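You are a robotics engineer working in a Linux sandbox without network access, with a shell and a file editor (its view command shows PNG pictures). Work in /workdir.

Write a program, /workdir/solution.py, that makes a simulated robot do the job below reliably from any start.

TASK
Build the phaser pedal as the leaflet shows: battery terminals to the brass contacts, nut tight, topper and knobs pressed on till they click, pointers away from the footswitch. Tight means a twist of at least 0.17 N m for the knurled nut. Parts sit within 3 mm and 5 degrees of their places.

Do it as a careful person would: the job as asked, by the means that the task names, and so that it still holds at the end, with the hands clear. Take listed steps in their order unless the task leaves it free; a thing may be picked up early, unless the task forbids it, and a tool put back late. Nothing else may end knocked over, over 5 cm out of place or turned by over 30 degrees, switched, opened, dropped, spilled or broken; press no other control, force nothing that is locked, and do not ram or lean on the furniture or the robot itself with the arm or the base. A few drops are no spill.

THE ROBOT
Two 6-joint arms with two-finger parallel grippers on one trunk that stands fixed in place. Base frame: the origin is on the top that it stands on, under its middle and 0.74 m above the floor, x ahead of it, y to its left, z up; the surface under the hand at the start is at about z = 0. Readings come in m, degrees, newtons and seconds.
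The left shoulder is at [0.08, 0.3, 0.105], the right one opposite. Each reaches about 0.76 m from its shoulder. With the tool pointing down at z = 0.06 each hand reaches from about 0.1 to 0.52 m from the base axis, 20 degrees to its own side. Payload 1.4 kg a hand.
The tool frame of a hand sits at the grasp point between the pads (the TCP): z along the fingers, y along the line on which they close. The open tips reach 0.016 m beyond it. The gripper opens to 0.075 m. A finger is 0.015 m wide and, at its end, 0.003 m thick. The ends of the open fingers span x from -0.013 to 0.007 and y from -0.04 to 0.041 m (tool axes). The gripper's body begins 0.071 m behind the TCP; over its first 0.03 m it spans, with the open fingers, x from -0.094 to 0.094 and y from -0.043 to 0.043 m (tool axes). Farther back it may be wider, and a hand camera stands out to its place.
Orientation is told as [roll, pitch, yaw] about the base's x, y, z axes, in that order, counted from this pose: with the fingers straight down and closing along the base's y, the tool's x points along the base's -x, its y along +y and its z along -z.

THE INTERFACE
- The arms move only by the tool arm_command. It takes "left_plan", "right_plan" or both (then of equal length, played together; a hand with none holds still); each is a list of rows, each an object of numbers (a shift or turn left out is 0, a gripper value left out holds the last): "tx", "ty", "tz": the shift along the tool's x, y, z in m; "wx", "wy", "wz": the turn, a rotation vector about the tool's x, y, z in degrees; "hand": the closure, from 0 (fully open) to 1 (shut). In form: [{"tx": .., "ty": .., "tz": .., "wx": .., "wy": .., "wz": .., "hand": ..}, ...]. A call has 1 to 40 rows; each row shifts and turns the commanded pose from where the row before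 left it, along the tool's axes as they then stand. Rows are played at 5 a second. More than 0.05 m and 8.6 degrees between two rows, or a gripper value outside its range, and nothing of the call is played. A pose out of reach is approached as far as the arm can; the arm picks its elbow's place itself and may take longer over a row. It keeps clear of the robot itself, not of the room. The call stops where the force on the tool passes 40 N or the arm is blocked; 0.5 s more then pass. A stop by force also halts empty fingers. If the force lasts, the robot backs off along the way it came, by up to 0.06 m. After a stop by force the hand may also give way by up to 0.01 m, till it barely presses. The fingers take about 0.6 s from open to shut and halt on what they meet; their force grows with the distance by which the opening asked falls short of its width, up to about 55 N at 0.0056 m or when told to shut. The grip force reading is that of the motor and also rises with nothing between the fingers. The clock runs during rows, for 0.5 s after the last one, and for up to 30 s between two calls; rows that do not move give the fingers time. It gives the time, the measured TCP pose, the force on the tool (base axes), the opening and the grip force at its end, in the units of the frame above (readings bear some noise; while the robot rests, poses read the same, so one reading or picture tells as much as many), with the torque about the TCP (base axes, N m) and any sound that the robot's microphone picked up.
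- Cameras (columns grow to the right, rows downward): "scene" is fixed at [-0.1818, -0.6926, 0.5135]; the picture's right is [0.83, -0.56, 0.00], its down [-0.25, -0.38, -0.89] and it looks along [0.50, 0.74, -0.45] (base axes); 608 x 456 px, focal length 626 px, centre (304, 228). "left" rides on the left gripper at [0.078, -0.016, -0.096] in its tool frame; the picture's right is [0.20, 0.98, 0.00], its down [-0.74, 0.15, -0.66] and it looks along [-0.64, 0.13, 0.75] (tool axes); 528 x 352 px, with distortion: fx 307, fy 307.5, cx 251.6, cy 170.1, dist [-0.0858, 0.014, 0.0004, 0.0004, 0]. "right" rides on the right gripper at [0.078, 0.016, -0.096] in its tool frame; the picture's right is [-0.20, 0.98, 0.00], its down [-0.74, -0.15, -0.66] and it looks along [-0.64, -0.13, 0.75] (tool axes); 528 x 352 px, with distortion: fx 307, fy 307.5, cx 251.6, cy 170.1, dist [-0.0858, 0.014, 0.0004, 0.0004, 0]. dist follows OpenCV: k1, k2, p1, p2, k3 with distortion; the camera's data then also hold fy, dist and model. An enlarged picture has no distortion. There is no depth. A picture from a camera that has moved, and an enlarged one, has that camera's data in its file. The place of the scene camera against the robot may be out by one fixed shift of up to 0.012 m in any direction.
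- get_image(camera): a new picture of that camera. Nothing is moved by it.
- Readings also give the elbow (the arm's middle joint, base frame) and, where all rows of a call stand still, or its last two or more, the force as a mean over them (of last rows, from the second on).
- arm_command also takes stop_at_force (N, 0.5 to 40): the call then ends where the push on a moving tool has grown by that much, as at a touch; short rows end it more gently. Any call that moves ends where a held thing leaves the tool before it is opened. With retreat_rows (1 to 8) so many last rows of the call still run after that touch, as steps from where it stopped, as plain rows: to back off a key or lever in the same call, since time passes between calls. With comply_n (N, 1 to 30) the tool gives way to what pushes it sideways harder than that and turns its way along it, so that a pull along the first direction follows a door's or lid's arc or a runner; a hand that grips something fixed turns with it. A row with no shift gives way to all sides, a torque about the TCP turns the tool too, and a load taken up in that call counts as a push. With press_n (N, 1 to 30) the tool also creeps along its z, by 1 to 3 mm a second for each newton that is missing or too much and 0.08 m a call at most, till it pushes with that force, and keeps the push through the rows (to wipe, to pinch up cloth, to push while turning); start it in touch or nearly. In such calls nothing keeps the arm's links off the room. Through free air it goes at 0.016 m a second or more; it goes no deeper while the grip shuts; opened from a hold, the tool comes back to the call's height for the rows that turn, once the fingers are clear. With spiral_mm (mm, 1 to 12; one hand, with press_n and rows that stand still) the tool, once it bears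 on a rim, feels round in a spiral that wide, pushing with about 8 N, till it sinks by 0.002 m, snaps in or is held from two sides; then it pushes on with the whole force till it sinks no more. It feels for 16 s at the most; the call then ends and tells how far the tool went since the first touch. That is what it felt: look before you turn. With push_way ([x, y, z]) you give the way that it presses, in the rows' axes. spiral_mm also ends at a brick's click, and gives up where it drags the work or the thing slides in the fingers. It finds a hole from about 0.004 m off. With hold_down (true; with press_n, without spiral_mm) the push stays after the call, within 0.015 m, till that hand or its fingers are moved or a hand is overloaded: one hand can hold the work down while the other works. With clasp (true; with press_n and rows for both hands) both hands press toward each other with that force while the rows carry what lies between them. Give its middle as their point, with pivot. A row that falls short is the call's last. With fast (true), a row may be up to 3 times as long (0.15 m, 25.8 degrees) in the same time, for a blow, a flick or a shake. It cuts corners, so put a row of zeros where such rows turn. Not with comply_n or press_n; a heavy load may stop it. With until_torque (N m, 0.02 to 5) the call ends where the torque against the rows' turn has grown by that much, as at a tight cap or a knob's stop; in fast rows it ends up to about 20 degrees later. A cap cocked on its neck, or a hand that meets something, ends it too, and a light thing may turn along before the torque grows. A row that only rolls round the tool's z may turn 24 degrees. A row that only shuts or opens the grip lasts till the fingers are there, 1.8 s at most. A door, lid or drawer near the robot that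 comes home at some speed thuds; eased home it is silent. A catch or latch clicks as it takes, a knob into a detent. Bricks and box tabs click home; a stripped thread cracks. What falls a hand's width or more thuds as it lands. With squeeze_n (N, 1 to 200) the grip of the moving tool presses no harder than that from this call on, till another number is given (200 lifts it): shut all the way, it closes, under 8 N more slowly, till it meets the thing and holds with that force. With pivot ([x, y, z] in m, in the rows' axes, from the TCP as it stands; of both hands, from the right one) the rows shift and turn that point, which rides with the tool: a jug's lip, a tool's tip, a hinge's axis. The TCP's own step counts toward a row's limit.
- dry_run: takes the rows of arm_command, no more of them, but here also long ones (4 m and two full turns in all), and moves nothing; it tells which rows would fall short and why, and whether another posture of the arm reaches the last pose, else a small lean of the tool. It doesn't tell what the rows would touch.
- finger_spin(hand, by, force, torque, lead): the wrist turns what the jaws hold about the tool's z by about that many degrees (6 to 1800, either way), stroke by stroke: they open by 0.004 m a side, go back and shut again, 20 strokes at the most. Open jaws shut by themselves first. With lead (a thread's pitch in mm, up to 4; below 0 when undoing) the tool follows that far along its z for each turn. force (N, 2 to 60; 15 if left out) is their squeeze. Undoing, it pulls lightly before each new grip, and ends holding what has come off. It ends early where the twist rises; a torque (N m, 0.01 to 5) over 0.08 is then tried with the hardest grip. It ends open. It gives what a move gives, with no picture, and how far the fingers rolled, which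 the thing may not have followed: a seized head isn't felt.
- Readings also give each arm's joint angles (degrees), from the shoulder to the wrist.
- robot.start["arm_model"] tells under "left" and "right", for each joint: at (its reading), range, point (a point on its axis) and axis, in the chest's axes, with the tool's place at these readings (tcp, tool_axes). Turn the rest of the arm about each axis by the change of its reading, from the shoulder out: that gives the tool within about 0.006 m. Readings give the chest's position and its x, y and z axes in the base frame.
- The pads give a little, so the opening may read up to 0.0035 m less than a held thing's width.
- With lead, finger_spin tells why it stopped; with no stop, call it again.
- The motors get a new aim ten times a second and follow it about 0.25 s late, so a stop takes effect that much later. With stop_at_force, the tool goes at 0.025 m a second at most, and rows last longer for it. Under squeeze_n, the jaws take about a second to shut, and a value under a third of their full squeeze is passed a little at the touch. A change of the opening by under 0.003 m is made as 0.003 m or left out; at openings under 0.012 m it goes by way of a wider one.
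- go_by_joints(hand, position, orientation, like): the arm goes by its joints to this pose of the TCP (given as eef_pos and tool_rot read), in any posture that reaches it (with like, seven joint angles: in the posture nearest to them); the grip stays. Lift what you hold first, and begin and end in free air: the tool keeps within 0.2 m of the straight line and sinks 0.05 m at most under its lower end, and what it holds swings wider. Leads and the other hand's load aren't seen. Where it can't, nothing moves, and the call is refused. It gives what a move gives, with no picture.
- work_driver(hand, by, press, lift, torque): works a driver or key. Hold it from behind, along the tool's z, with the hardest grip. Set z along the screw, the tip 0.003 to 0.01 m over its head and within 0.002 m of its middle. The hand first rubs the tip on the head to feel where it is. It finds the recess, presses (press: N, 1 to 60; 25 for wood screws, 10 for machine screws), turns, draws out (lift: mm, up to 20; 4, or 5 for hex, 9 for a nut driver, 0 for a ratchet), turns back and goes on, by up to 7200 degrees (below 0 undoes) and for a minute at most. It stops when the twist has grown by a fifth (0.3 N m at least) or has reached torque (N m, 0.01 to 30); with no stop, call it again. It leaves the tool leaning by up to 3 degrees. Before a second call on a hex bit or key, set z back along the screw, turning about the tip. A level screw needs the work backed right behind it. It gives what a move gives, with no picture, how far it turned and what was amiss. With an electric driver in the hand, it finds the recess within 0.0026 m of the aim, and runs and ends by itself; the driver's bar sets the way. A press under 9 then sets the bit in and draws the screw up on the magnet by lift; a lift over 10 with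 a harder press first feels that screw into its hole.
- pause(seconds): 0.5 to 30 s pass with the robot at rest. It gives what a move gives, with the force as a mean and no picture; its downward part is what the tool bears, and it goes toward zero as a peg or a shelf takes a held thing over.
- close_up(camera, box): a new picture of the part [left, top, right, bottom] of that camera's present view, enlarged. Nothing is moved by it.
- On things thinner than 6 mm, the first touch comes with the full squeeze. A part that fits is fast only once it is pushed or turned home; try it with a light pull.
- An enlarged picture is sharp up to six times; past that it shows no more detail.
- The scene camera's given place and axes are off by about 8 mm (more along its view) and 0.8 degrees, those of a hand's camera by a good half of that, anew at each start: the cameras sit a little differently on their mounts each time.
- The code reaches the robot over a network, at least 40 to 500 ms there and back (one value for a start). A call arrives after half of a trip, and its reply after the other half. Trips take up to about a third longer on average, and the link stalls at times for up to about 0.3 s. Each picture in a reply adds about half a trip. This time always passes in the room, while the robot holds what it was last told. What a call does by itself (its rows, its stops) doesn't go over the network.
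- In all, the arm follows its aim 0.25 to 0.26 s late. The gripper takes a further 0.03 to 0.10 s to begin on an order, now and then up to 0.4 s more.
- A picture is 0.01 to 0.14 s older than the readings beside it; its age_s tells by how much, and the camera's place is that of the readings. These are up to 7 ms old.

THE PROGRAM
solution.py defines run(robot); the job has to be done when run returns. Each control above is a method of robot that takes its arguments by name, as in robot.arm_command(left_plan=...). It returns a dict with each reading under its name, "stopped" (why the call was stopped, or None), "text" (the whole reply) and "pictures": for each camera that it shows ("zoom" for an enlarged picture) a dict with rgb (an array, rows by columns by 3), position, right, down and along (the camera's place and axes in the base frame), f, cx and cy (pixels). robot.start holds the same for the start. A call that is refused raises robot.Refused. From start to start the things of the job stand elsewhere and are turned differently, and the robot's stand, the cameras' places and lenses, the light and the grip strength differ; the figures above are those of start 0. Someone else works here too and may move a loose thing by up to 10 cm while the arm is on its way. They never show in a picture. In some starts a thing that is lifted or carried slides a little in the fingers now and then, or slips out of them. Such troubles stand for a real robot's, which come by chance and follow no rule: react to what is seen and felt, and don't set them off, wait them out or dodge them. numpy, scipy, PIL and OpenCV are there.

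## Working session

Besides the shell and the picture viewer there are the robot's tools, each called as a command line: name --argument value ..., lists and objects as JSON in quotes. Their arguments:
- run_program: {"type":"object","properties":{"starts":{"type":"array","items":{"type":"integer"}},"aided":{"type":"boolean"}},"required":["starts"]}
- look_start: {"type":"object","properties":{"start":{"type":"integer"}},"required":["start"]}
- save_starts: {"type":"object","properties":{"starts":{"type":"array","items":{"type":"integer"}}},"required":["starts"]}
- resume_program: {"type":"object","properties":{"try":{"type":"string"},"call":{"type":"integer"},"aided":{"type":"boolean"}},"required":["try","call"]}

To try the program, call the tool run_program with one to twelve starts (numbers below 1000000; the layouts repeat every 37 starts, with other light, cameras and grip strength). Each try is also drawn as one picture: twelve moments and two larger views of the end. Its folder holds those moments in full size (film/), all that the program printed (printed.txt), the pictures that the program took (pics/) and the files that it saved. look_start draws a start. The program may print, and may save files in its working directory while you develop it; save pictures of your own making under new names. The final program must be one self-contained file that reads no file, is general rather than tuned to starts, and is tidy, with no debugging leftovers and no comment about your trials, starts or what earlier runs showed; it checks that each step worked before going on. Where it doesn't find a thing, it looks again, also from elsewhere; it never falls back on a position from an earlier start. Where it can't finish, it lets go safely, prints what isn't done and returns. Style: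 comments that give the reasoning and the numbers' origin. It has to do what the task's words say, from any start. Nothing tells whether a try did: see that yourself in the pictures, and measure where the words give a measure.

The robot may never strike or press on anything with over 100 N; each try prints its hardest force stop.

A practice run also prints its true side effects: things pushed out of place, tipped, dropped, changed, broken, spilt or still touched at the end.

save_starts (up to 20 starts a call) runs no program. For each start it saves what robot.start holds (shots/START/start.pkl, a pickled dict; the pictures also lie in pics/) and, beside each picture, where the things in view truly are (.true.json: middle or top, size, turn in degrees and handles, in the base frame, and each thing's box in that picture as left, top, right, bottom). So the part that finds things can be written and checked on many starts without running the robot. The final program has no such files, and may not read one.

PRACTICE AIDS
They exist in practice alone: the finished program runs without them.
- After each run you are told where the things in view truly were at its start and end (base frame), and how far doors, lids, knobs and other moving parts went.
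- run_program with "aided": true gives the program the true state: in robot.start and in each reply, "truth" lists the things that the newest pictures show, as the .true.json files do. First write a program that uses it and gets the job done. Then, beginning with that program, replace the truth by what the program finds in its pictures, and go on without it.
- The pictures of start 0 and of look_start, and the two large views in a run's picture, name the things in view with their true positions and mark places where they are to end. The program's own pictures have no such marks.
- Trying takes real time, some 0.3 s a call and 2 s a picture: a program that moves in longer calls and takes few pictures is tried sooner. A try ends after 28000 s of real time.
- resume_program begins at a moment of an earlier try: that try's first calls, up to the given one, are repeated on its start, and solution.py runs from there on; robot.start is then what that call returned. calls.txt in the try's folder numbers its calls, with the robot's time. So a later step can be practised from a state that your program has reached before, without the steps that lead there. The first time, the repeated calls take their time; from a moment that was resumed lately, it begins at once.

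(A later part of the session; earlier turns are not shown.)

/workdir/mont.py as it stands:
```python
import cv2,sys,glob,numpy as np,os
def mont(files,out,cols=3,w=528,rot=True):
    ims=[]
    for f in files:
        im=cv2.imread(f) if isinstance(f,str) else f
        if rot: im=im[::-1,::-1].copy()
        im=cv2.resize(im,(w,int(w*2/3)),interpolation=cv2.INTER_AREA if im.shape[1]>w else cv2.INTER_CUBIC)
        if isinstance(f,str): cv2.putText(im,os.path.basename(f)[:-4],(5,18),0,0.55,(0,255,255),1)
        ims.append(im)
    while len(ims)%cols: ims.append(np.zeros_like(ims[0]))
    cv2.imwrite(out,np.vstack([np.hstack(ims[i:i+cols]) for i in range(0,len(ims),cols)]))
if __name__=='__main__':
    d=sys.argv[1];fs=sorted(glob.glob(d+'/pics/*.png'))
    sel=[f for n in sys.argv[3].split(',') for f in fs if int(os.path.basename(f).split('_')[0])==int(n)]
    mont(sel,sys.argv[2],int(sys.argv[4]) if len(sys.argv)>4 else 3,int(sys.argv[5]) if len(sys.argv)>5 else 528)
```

run_program --starts '[37,2,5,7,10,13,15,18]' --aided true

```text
start 37: the program ran to its end; ended at 16 s after 11 calls; force stops 0; side effects: none; picture: runs/013_start37/film.png
truly, at the start (base frame, m): pedal base middle [0.244, -0.054, 0.034], turned -108.0 degrees; pedal jack middle [0.176, 0.23, 0.016], turned -86.0 degrees; pedal jack middle [0.231, 0.234, 0.016], turned -86.0 degrees; block battery middle [0.296, 0.197, 0.015], turned -86.0 degrees; phaser circuit board middle [0.2, 0.161, 0.032], turned -86.0 degrees; pedal shell middle [0.24, -0.195, 0.027], turned -90.0 degrees; knurled nut middle [0.18, -0.253, 0.011], turned 0.0 degrees; footswitch topper middle [0.21, -0.297, 0.013], turned 0.0 degrees; pointer knob middle [0.24, -0.253, 0.015], turned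 -90.0 degrees; pointer knob middle [0.27, -0.297, 0.015], turned -90.0 degrees; pointer knob middle [0.3, -0.253, 0.015], turned -90.0 degrees; teal band t-shirt middle [0.463, -0.321, 0.032], its own corners (two of the hem, then the upper outer ends) [[0.384, -0.325, 0.001], [0.456, -0.317, 0.001], [0.512, -0.419, 0.001], [0.408, -0.244, 0.001]], the middle of its top edge [0.547, -0.343, 0.005], 21% lying open; pedal leaflet middle [0.531, 0.249, 0.133], turned -94.0 degrees; pedal hardware board middle [0.24, -0.235, 0.005], turned -90.0 degrees; pedal electronics board middle [0.238, 0.193, 0.008], turned -86.0 degrees; toaster browning dial middle [0.372, 0.7, 0.178], turned to 100.0 degrees (shut 0.0, open 250.0)
truly, at the end (base frame, m): pedal base middle [0.244, -0.054, 0.034], turned -108.0 degrees; pedal jack middle [0.176, 0.23, 0.016], turned -86.0 degrees; pedal jack middle [0.231, 0.234, 0.016], turned -86.0 degrees; block battery middle [0.296, 0.197, 0.015], turned -86.0 degrees; phaser circuit board middle [0.2, 0.161, 0.032], turned -86.0 degrees; pedal shell middle [0.24, -0.195, 0.027], turned -90.0 degrees; knurled nut middle [0.18, -0.253, 0.011], turned 0.0 degrees; footswitch topper middle [0.21, -0.297, 0.013], turned 0.0 degrees; pointer knob middle [0.24, -0.253, 0.015], turned -90.0 degrees; pointer knob middle [0.27, -0.297, 0.015], turned -90.0 degrees; pointer knob middle [0.3, -0.253, 0.015], turned -90.0 degrees; pedal electronics board middle [0.238, 0.193, 0.008], turned -86.0 degrees; pedal hardware board middle [0.24, -0.235, 0.005], turned -90.0 degrees; pedal leaflet middle [0.531, 0.249, 0.133], turned -94.0 degrees; teal band t-shirt middle [0.463, -0.321, 0.032], its own corners (two of the hem, then the upper outer ends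) [[0.384, -0.325, 0.001], [0.456, -0.317, 0.001], [0.512, -0.419, 0.001], [0.408, -0.244, 0.001]], the middle of its top edge [0.547, -0.343, 0.005], 21% lying open
truly, parts that move: toaster browning dial turns from 0 (shut) to 250 (open) degrees: 100 at the start, 100 to 100 on the way, 100 at the end

start 2: the program ran to its end; ended at 19 s after 11 calls; force stops 0; side effects: none; picture: runs/013_start2/film.png
truly, at the start (base frame, m): pedal base middle [0.268, -0.058, 0.034], turned -69.0 degrees; pedal jack middle [0.236, 0.237, 0.016], turned -102.0 degrees; pedal jack middle [0.289, 0.226, 0.016], turned -102.0 degrees; block battery middle [0.343, 0.173, 0.015], turned -102.0 degrees; phaser circuit board middle [0.241, 0.164, 0.032], turned -102.0 degrees; pedal shell middle [0.296, -0.201, 0.027], turned -88.0 degrees; knurled nut middle [0.238, -0.261, 0.011], turned 2.0 degrees; footswitch topper middle [0.269, -0.304, 0.013], turned 2.0 degrees; pointer knob middle [0.298, -0.259, 0.015], turned -88.0 degrees; pointer knob middle [0.329, -0.302, 0.015], turned -88.0 degrees; pointer knob middle [0.358, -0.258, 0.015], turned -88.0 degrees; teal band t-shirt middle [0.513, -0.321, 0.032], its own corners (two of the hem, then the upper outer ends) [[0.434, -0.325, 0.001], [0.506, -0.317, 0.001], [0.562, -0.419, 0.001], [0.458, -0.244, 0.001]], the middle of its top edge [0.597, -0.343, 0.005], 21% lying open; pedal hardware board middle [0.297, -0.241, 0.005], turned -88.0 degrees; pedal electronics board middle [0.286, 0.185, 0.008], turned -102.0 degrees; pedal leaflet middle [0.593, 0.253, 0.133], turned -88.0 degrees; kitchen scale tare button middle [0.194, 0.645, 0.159], slid to -0.0 (shut 0.0, open 0.002)
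truly, at the end (base frame, m): pedal base middle [0.268, -0.058, 0.034], turned -69.0 degrees; pedal jack middle [0.236, 0.237, 0.016], turned -102.0 degrees; block battery middle [0.343, 0.173, 0.015], turned -102.0 degrees; phaser circuit board middle [0.241, 0.164, 0.032], turned -102.0 degrees; pedal shell middle [0.296, -0.201, 0.027], turned -88.0 degrees; knurled nut middle [0.238, -0.261, 0.011], turned 2.0 degrees; footswitch topper middle [0.269, -0.304, 0.013], turned 2.0 degrees; pointer knob middle [0.298, -0.259, 0.015], turned -88.0 degrees; pointer knob middle [0.358, -0.258, 0.015], turned -88.0 degrees; pedal electronics board middle [0.286, 0.185, 0.008], turned -102.0 degrees; pedal hardware board middle [0.297, -0.241, 0.005], turned -88.0 degrees; pedal leaflet middle [0.593, 0.253, 0.133], turned -88.0 degrees; teal band t-shirt middle [0.513, -0.321, 0.032], its own corners (two of the hem, then the upper outer ends) [[0.434, -0.325, 0.001], [0.506, -0.317, 0.001], [0.562, -0.419, 0.001], [0.458, -0.244, 0.001]], the middle of its top edge [0.597, -0.343, 0.005], 21% lying open; kitchen scale tare button middle [0.194, 0.645, 0.159], slid to -0.0 (shut 0.0, open 0.002)
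truly, parts that move: kitchen scale tare button slides from 0 (shut) to 2 (open) mm: -0 at the start, -0 to -0 on the way, -0 at the end

start 5: the program ran to its end; ended at 19 s after 11 calls; force stops 0; side effects: none; picture: runs/013_start5/film.png
truly, at the start (base frame, m): pedal base middle [0.258, -0.037, 0.034], turned -93.0 degrees; pedal jack middle [0.229, 0.272, 0.016], turned -88.0 degrees; pedal jack middle [0.284, 0.274, 0.016], turned -88.0 degrees; block battery middle [0.348, 0.236, 0.015], turned -88.0 degrees; phaser circuit board middle [0.251, 0.202, 0.032], turned -88.0 degrees; pedal shell middle [0.291, -0.15, 0.027], turned -87.0 degrees; knurled nut middle [0.235, -0.211, 0.011], turned 3.0 degrees; footswitch topper middle [0.267, -0.253, 0.013], turned 3.0 degrees; pointer knob middle [0.295, -0.208, 0.015], turned -87.0 degrees; pointer knob middle [0.327, -0.25, 0.015], turned -87.0 degrees; pointer knob middle [0.354, -0.204, 0.015], turned -87.0 degrees; teal band t-shirt middle [0.513, -0.271, 0.032], its own corners (two of the hem, then the upper outer ends) [[0.434, -0.275, 0.001], [0.506, -0.267, 0.001], [0.562, -0.369, 0.001], [0.458, -0.194, 0.001]], the middle of its top edge [0.597, -0.293, 0.005], 21% lying open; pedal electronics board middle [0.29, 0.234, 0.008], turned -88.0 degrees; pedal leaflet middle [0.582, 0.295, 0.133], turned -93.0 degrees; pedal hardware board middle [0.294, -0.19, 0.005], turned -87.0 degrees
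truly, at the end (base frame, m): pedal base middle [0.258, -0.037, 0.034], turned -93.0 degrees; pedal jack middle [0.229, 0.272, 0.016], turned -88.0 degrees; pedal jack middle [0.284, 0.274, 0.016], turned -88.0 degrees; block battery middle [0.348, 0.236, 0.015], turned -88.0 degrees; phaser circuit board middle [0.251, 0.202, 0.032], turned -88.0 degrees; pedal shell middle [0.291, -0.15, 0.027], turned -87.0 degrees; knurled nut middle [0.235, -0.211, 0.011], turned 3.0 degrees; footswitch topper middle [0.267, -0.253, 0.013], turned 3.0 degrees; pointer knob middle [0.295, -0.208, 0.015], turned -87.0 degrees; pointer knob middle [0.327, -0.25, 0.015], turned -87.0 degrees; pointer knob middle [0.354, -0.204, 0.015], turned -87.0 degrees; pedal electronics board middle [0.29, 0.234, 0.008], turned -88.0 degrees; pedal hardware board middle [0.294, -0.19, 0.005], turned -87.0 degrees; teal band t-shirt middle [0.513, -0.271, 0.032], its own corners (two of the hem, then the upper outer ends) [[0.434, -0.275, 0.001], [0.506, -0.267, 0.001], [0.562, -0.369, 0.001], [0.458, -0.194, 0.001]], the middle of its top edge [0.597, -0.293, 0.005], 21% lying open; pedal leaflet middle [0.582, 0.295, 0.133], turned -93.0 degrees

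start 7: the program ran to its end; ended at 16 s after 11 calls; force stops 0; side effects: none; picture: runs/013_start7/film.png
truly, at the start (base frame, m): pedal base middle [0.285, -0.066, 0.034], turned -67.0 degrees; pedal jack middle [0.228, 0.221, 0.016], turned -94.0 degrees; pedal jack middle [0.282, 0.218, 0.016], turned -94.0 degrees; block battery middle [0.343, 0.173, 0.015], turned -94.0 degrees; phaser circuit board middle [0.243, 0.15, 0.032], turned -94.0 degrees; pedal shell middle [0.299, -0.204, 0.027], turned -96.0 degrees; knurled nut middle [0.234, -0.255, 0.011], turned -6.0 degrees; footswitch topper middle [0.259, -0.302, 0.013], turned -6.0 degrees; pointer knob middle [0.293, -0.262, 0.015], turned -96.0 degrees; pointer knob middle [0.318, -0.309, 0.015], turned -96.0 degrees; pointer knob middle [0.353, -0.268, 0.015], turned -96.0 degrees; teal band t-shirt middle [0.513, -0.321, 0.032], its own corners (two of the hem, then the upper outer ends) [[0.434, -0.325, 0.001], [0.506, -0.317, 0.001], [0.562, -0.419, 0.001], [0.458, -0.244, 0.001]], the middle of its top edge [0.597, -0.343, 0.005], 21% lying open; pedal hardware board middle [0.295, -0.244, 0.005], turned -96.0 degrees; pedal leaflet middle [0.593, 0.259, 0.133], turned -89.0 degrees; pedal electronics board middle [0.285, 0.177, 0.008], turned -94.0 degrees; toaster browning dial middle [0.422, 0.7, 0.178], turned to 100.0 degrees (shut 0.0, open 250.0)
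truly, at the end (base frame, m): pedal base middle [0.285, -0.066, 0.034], turned -67.0 degrees; pedal jack middle [0.228, 0.221, 0.016], turned -94.0 degrees; pedal jack middle [0.282, 0.218, 0.016], turned -94.0 degrees; block battery middle [0.343, 0.173, 0.015], turned -94.0 degrees; phaser circuit board middle [0.243, 0.15, 0.032], turned -94.0 degrees; pedal shell middle [0.299, -0.204, 0.027], turned -96.0 degrees; knurled nut middle [0.234, -0.255, 0.011], turned -6.0 degrees; footswitch topper middle [0.259, -0.302, 0.013], turned -6.0 degrees; pointer knob middle [0.293, -0.262, 0.015], turned -96.0 degrees; pointer knob middle [0.318, -0.309, 0.015], turned -96.0 degrees; pointer knob middle [0.353, -0.268, 0.015], turned -96.0 degrees; pedal electronics board middle [0.285, 0.177, 0.008], turned -94.0 degrees; pedal hardware board middle [0.295, -0.244, 0.005], turned -96.0 degrees; pedal leaflet middle [0.593, 0.259, 0.133], turned -89.0 degrees; teal band t-shirt middle [0.513, -0.321, 0.032], its own corners (two of the hem, then the upper outer ends) [[0.434, -0.325, 0.001], [0.506, -0.317, 0.001], [0.562, -0.419, 0.001], [0.458, -0.244, 0.001]], the middle of its top edge [0.597, -0.343, 0.005], 21% lying open
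truly, parts that move: toaster browning dial turns from 0 (shut) to 250 (open) degrees: 100 at the start, 100 to 100 on the way, 100 at the end

start 10: the program ran to its end; ended at 16 s after 11 calls; force stops 0; side effects: none; picture: runs/013_start10/film.png
truly, at the start (base frame, m): pedal base middle [0.296, -0.056, 0.034], turned -97.0 degrees; pedal jack middle [0.242, 0.229, 0.016], turned -100.0 degrees; pedal jack middle [0.297, 0.22, 0.016], turned -100.0 degrees; block battery middle [0.352, 0.169, 0.015], turned -100.0 degrees; phaser circuit board middle [0.25, 0.156, 0.032], turned -100.0 degrees; pedal shell middle [0.299, -0.208, 0.027], turned -90.0 degrees; knurled nut middle [0.239, -0.267, 0.011], turned 0.0 degrees; footswitch topper middle [0.269, -0.31, 0.013], turned 0.0 degrees; pointer knob middle [0.299, -0.266, 0.015], turned -90.0 degrees; pointer knob middle [0.329, -0.31, 0.015], turned -90.0 degrees; pointer knob middle [0.359, -0.266, 0.015], turned -90.0 degrees; teal band t-shirt middle [0.513, -0.321, 0.032], its own corners (two of the hem, then the upper outer ends) [[0.434, -0.325, 0.001], [0.506, -0.317, 0.001], [0.562, -0.419, 0.001], [0.458, -0.244, 0.001]], the middle of its top edge [0.597, -0.343, 0.005], 21% lying open; pedal hardware board middle [0.299, -0.248, 0.005], turned -90.0 degrees; pedal leaflet middle [0.577, 0.254, 0.133], turned -88.0 degrees; pedal electronics board middle [0.295, 0.179, 0.008], turned -100.0 degrees; kitchen scale middle [0.28, 0.7, 0.149], turned -90.0 degrees
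truly, at the end (base frame, m): pedal base middle [0.296, -0.056, 0.034], turned -97.0 degrees; pedal jack middle [0.242, 0.229, 0.016], turned -100.0 degrees; pedal jack middle [0.297, 0.22, 0.016], turned -100.0 degrees; block battery middle [0.352, 0.169, 0.015], turned -100.0 degrees; phaser circuit board middle [0.25, 0.156, 0.032], turned -100.0 degrees; pedal shell middle [0.299, -0.208, 0.027], turned -90.0 degrees; knurled nut middle [0.239, -0.267, 0.011], turned 0.0 degrees; footswitch topper middle [0.269, -0.31, 0.013], turned 0.0 degrees; pointer knob middle [0.299, -0.266, 0.015], turned -90.0 degrees; pointer knob middle [0.329, -0.31, 0.015], turned -90.0 degrees; pointer knob middle [0.359, -0.266, 0.015], turned -90.0 degrees; pedal electronics board middle [0.295, 0.179, 0.008], turned -100.0 degrees; pedal hardware board middle [0.299, -0.248, 0.005], turned -90.0 degrees; pedal leaflet middle [0.577, 0.254, 0.133], turned -88.0 degrees; teal band t-shirt middle [0.513, -0.321, 0.032], its own corners (two of the hem, then the upper outer ends) [[0.434, -0.325, 0.001], [0.506, -0.317, 0.001], [0.562, -0.419, 0.001], [0.458, -0.244, 0.001]], the middle of its top edge [0.597, -0.343, 0.005], 21% lying open

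start 13: the program ran to its end; ended at 21 s after 11 calls; force stops 0; side effects: none; picture: runs/013_start13/film.png
truly, at the start (base frame, m): pedal base middle [0.228, -0.012, 0.034], turned -99.0 degrees; pedal jack middle [0.189, 0.263, 0.016], turned -84.0 degrees; pedal jack middle [0.244, 0.269, 0.016], turned -84.0 degrees; block battery middle [0.31, 0.234, 0.015], turned -84.0 degrees; phaser circuit board middle [0.216, 0.195, 0.032], turned -84.0 degrees; pedal shell middle [0.247, -0.141, 0.027], turned -90.0 degrees; knurled nut middle [0.187, -0.199, 0.011], turned 0.0 degrees; teal band t-shirt middle [0.463, -0.271, 0.032], its own corners (two of the hem, then the upper outer ends) [[0.384, -0.275, 0.001], [0.456, -0.267, 0.001], [0.512, -0.369, 0.001], [0.408, -0.194, 0.001]], the middle of its top edge [0.547, -0.293, 0.005], 21% lying open; pedal leaflet middle [0.537, 0.303, 0.133], turned -87.0 degrees; pedal electronics board middle [0.253, 0.229, 0.008], turned -84.0 degrees; pedal hardware board middle [0.247, -0.181, 0.005], turned -90.0 degrees
truly, at the end (base frame, m): pedal base middle [0.228, -0.012, 0.034], turned -99.0 degrees; pedal jack middle [0.189, 0.263, 0.016], turned -84.0 degrees; pedal jack middle [0.244, 0.269, 0.016], turned -84.0 degrees; block battery middle [0.31, 0.234, 0.015], turned -84.0 degrees; phaser circuit board middle [0.216, 0.195, 0.032], turned -84.0 degrees; pedal shell middle [0.247, -0.141, 0.027], turned -90.0 degrees; knurled nut middle [0.187, -0.199, 0.011], turned 0.0 degrees; pointer knob middle [0.247, -0.199, 0.015], turned -90.0 degrees; pointer knob middle [0.277, -0.243, 0.015], turned -90.0 degrees; pointer knob middle [0.307, -0.199, 0.015], turned -90.0 degrees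; pedal hardware board middle [0.247, -0.181, 0.005], turned -90.0 degrees; pedal electronics board middle [0.253, 0.229, 0.008], turned -84.0 degrees; teal band t-shirt middle [0.463, -0.271, 0.032], its own corners (two of the hem, then the upper outer ends) [[0.384, -0.275, 0.001], [0.456, -0.267, 0.001], [0.512, -0.369, 0.001], [0.408, -0.194, 0.001]], the middle of its top edge [0.547, -0.293, 0.005], 21% lying open; pedal leaflet middle [0.537, 0.303, 0.133], turned -87.0 degrees

start 15: the program ran to its end; ended at 17 s after 11 calls; force stops 0; side effects: none; picture: runs/013_start15/film.png
truly, at the start (base frame, m): pedal base middle [0.244, -0.015, 0.034], turned -90.0 degrees; pedal jack middle [0.238, 0.272, 0.016], turned -94.0 degrees; pedal jack middle [0.293, 0.268, 0.016], turned -94.0 degrees; block battery middle [0.353, 0.222, 0.015], turned -94.0 degrees; phaser circuit board middle [0.253, 0.2, 0.032], turned -94.0 degrees; pedal shell middle [0.288, -0.16, 0.027], turned -86.0 degrees; knurled nut middle [0.231, -0.221, 0.011], turned 4.0 degrees; footswitch topper middle [0.264, -0.263, 0.013], turned 4.0 degrees; pointer knob middle [0.291, -0.217, 0.015], turned -86.0 degrees; pointer knob middle [0.324, -0.259, 0.015], turned -86.0 degrees; pointer knob middle [0.351, -0.214, 0.015], turned -86.0 degrees; teal band t-shirt middle [0.513, -0.271, 0.032], its own corners (two of the hem, then the upper outer ends) [[0.434, -0.275, 0.001], [0.506, -0.267, 0.001], [0.562, -0.369, 0.001], [0.458, -0.194, 0.001]], the middle of its top edge [0.597, -0.293, 0.005], 21% lying open; pedal electronics board middle [0.295, 0.227, 0.008], turned -94.0 degrees; pedal leaflet middle [0.579, 0.302, 0.133], turned -92.0 degrees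; pedal hardware board middle [0.29, -0.199, 0.005], turned -86.0 degrees
truly, at the end (base frame, m): pedal base middle [0.244, -0.015, 0.034], turned -90.0 degrees; pedal jack middle [0.238, 0.272, 0.016], turned -94.0 degrees; pedal jack middle [0.293, 0.268, 0.016], turned -94.0 degrees; block battery middle [0.353, 0.222, 0.015], turned -94.0 degrees; phaser circuit board middle [0.253, 0.2, 0.032], turned -94.0 degrees; pedal shell middle [0.288, -0.16, 0.027], turned -86.0 degrees; knurled nut middle [0.231, -0.221, 0.011], turned 4.0 degrees; footswitch topper middle [0.264, -0.263, 0.013], turned 4.0 degrees; pointer knob middle [0.291, -0.217, 0.015], turned -86.0 degrees; pointer knob middle [0.324, -0.259, 0.015], turned -86.0 degrees; pointer knob middle [0.351, -0.214, 0.015], turned -86.0 degrees; pedal electronics board middle [0.295, 0.227, 0.008], turned -94.0 degrees; pedal hardware board middle [0.29, -0.199, 0.005], turned -86.0 degrees; teal band t-shirt middle [0.513, -0.271, 0.032], its own corners (two of the hem, then the upper outer ends) [[0.434, -0.275, 0.001], [0.506, -0.267, 0.001], [0.562, -0.369, 0.001], [0.458, -0.194, 0.001]], the middle of its top edge [0.597, -0.293, 0.005], 21% lying open; pedal leaflet middle [0.579, 0.302, 0.133], turned -92.0 degrees

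start 18: the program ran to its end; ended at 18 s after 11 calls; force stops 0; side effects: none; picture: runs/013_start18/film.png
truly, at the start (base frame, m): pedal base middle [0.241, -0.018, 0.034], turned -109.0 degrees; pedal jack middle [0.184, 0.256, 0.016], turned -77.0 degrees; pedal jack middle [0.237, 0.268, 0.016], turned -77.0 degrees; block battery middle [0.308, 0.242, 0.015], turned -77.0 degrees; phaser circuit board middle [0.219, 0.191, 0.032], turned -77.0 degrees; pedal shell middle [0.247, -0.151, 0.027], turned -96.0 degrees; knurled nut middle [0.181, -0.202, 0.011], turned -6.0 degrees; teal band t-shirt middle [0.463, -0.271, 0.032], its own corners (two of the hem, then the upper outer ends) [[0.384, -0.275, 0.001], [0.456, -0.267, 0.001], [0.512, -0.369, 0.001], [0.408, -0.194, 0.001]], the middle of its top edge [0.547, -0.293, 0.005], 21% lying open; pedal leaflet middle [0.52, 0.296, 0.133], turned -92.0 degrees; pedal electronics board middle [0.251, 0.229, 0.008], turned -77.0 degrees; pedal hardware board middle [0.242, -0.191, 0.005], turned -96.0 degrees; lantern pane middle [0.313, 0.355, -0.217], turned -90.0 degrees; lantern pane middle [0.261, 0.355, -0.217], turned -90.0 degrees; lantern glass board middle [0.235, 0.355, -0.24], turned -90.0 degrees
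truly, at the end (base frame, m): pedal base middle [0.241, -0.018, 0.034], turned -109.0 degrees; pedal jack middle [0.184, 0.256, 0.016], turned -77.0 degrees; pedal jack middle [0.237, 0.268, 0.016], turned -77.0 degrees; block battery middle [0.308, 0.242, 0.015], turned -77.0 degrees; phaser circuit board middle [0.219, 0.191, 0.032], turned -77.0 degrees; pedal shell middle [0.247, -0.151, 0.027], turned -96.0 degrees; knurled nut middle [0.181, -0.202, 0.011], turned -6.0 degrees; pointer knob middle [0.24, -0.209, 0.015], turned -96.0 degrees; pointer knob middle [0.265, -0.256, 0.015], turned -96.0 degrees; pointer knob middle [0.3, -0.216, 0.015], turned -96.0 degrees; pedal hardware board middle [0.242, -0.191, 0.005], turned -96.0 degrees; pedal electronics board middle [0.251, 0.229, 0.008], turned -77.0 degrees; teal band t-shirt middle [0.463, -0.271, 0.032], its own corners (two of the hem, then the upper outer ends) [[0.384, -0.275, 0.001], [0.456, -0.267, 0.001], [0.512, -0.369, 0.001], [0.408, -0.194, 0.001]], the middle of its top edge [0.547, -0.293, 0.005], 21% lying open; pedal leaflet middle [0.52, 0.296, 0.133], turned -92.0 degrees; lantern pane middle [0.261, 0.355, -0.217], turned -90.0 degrees; lantern pane middle [0.313, 0.355, -0.217], turned -90.0 degrees
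```

```bash
cd /workdir && python3 - <<'E'
import glob
from mont import mont
fs=[]
for d in sorted(glob.glob('runs/013*')):
    f=sorted(glob.glob(d+'/pics/*zoom.png'));fs+=[f[0],f[2],f[3],f[5]]
mont(fs,'tmp/a.png',4,360)
E
```

```text
(no output)
```

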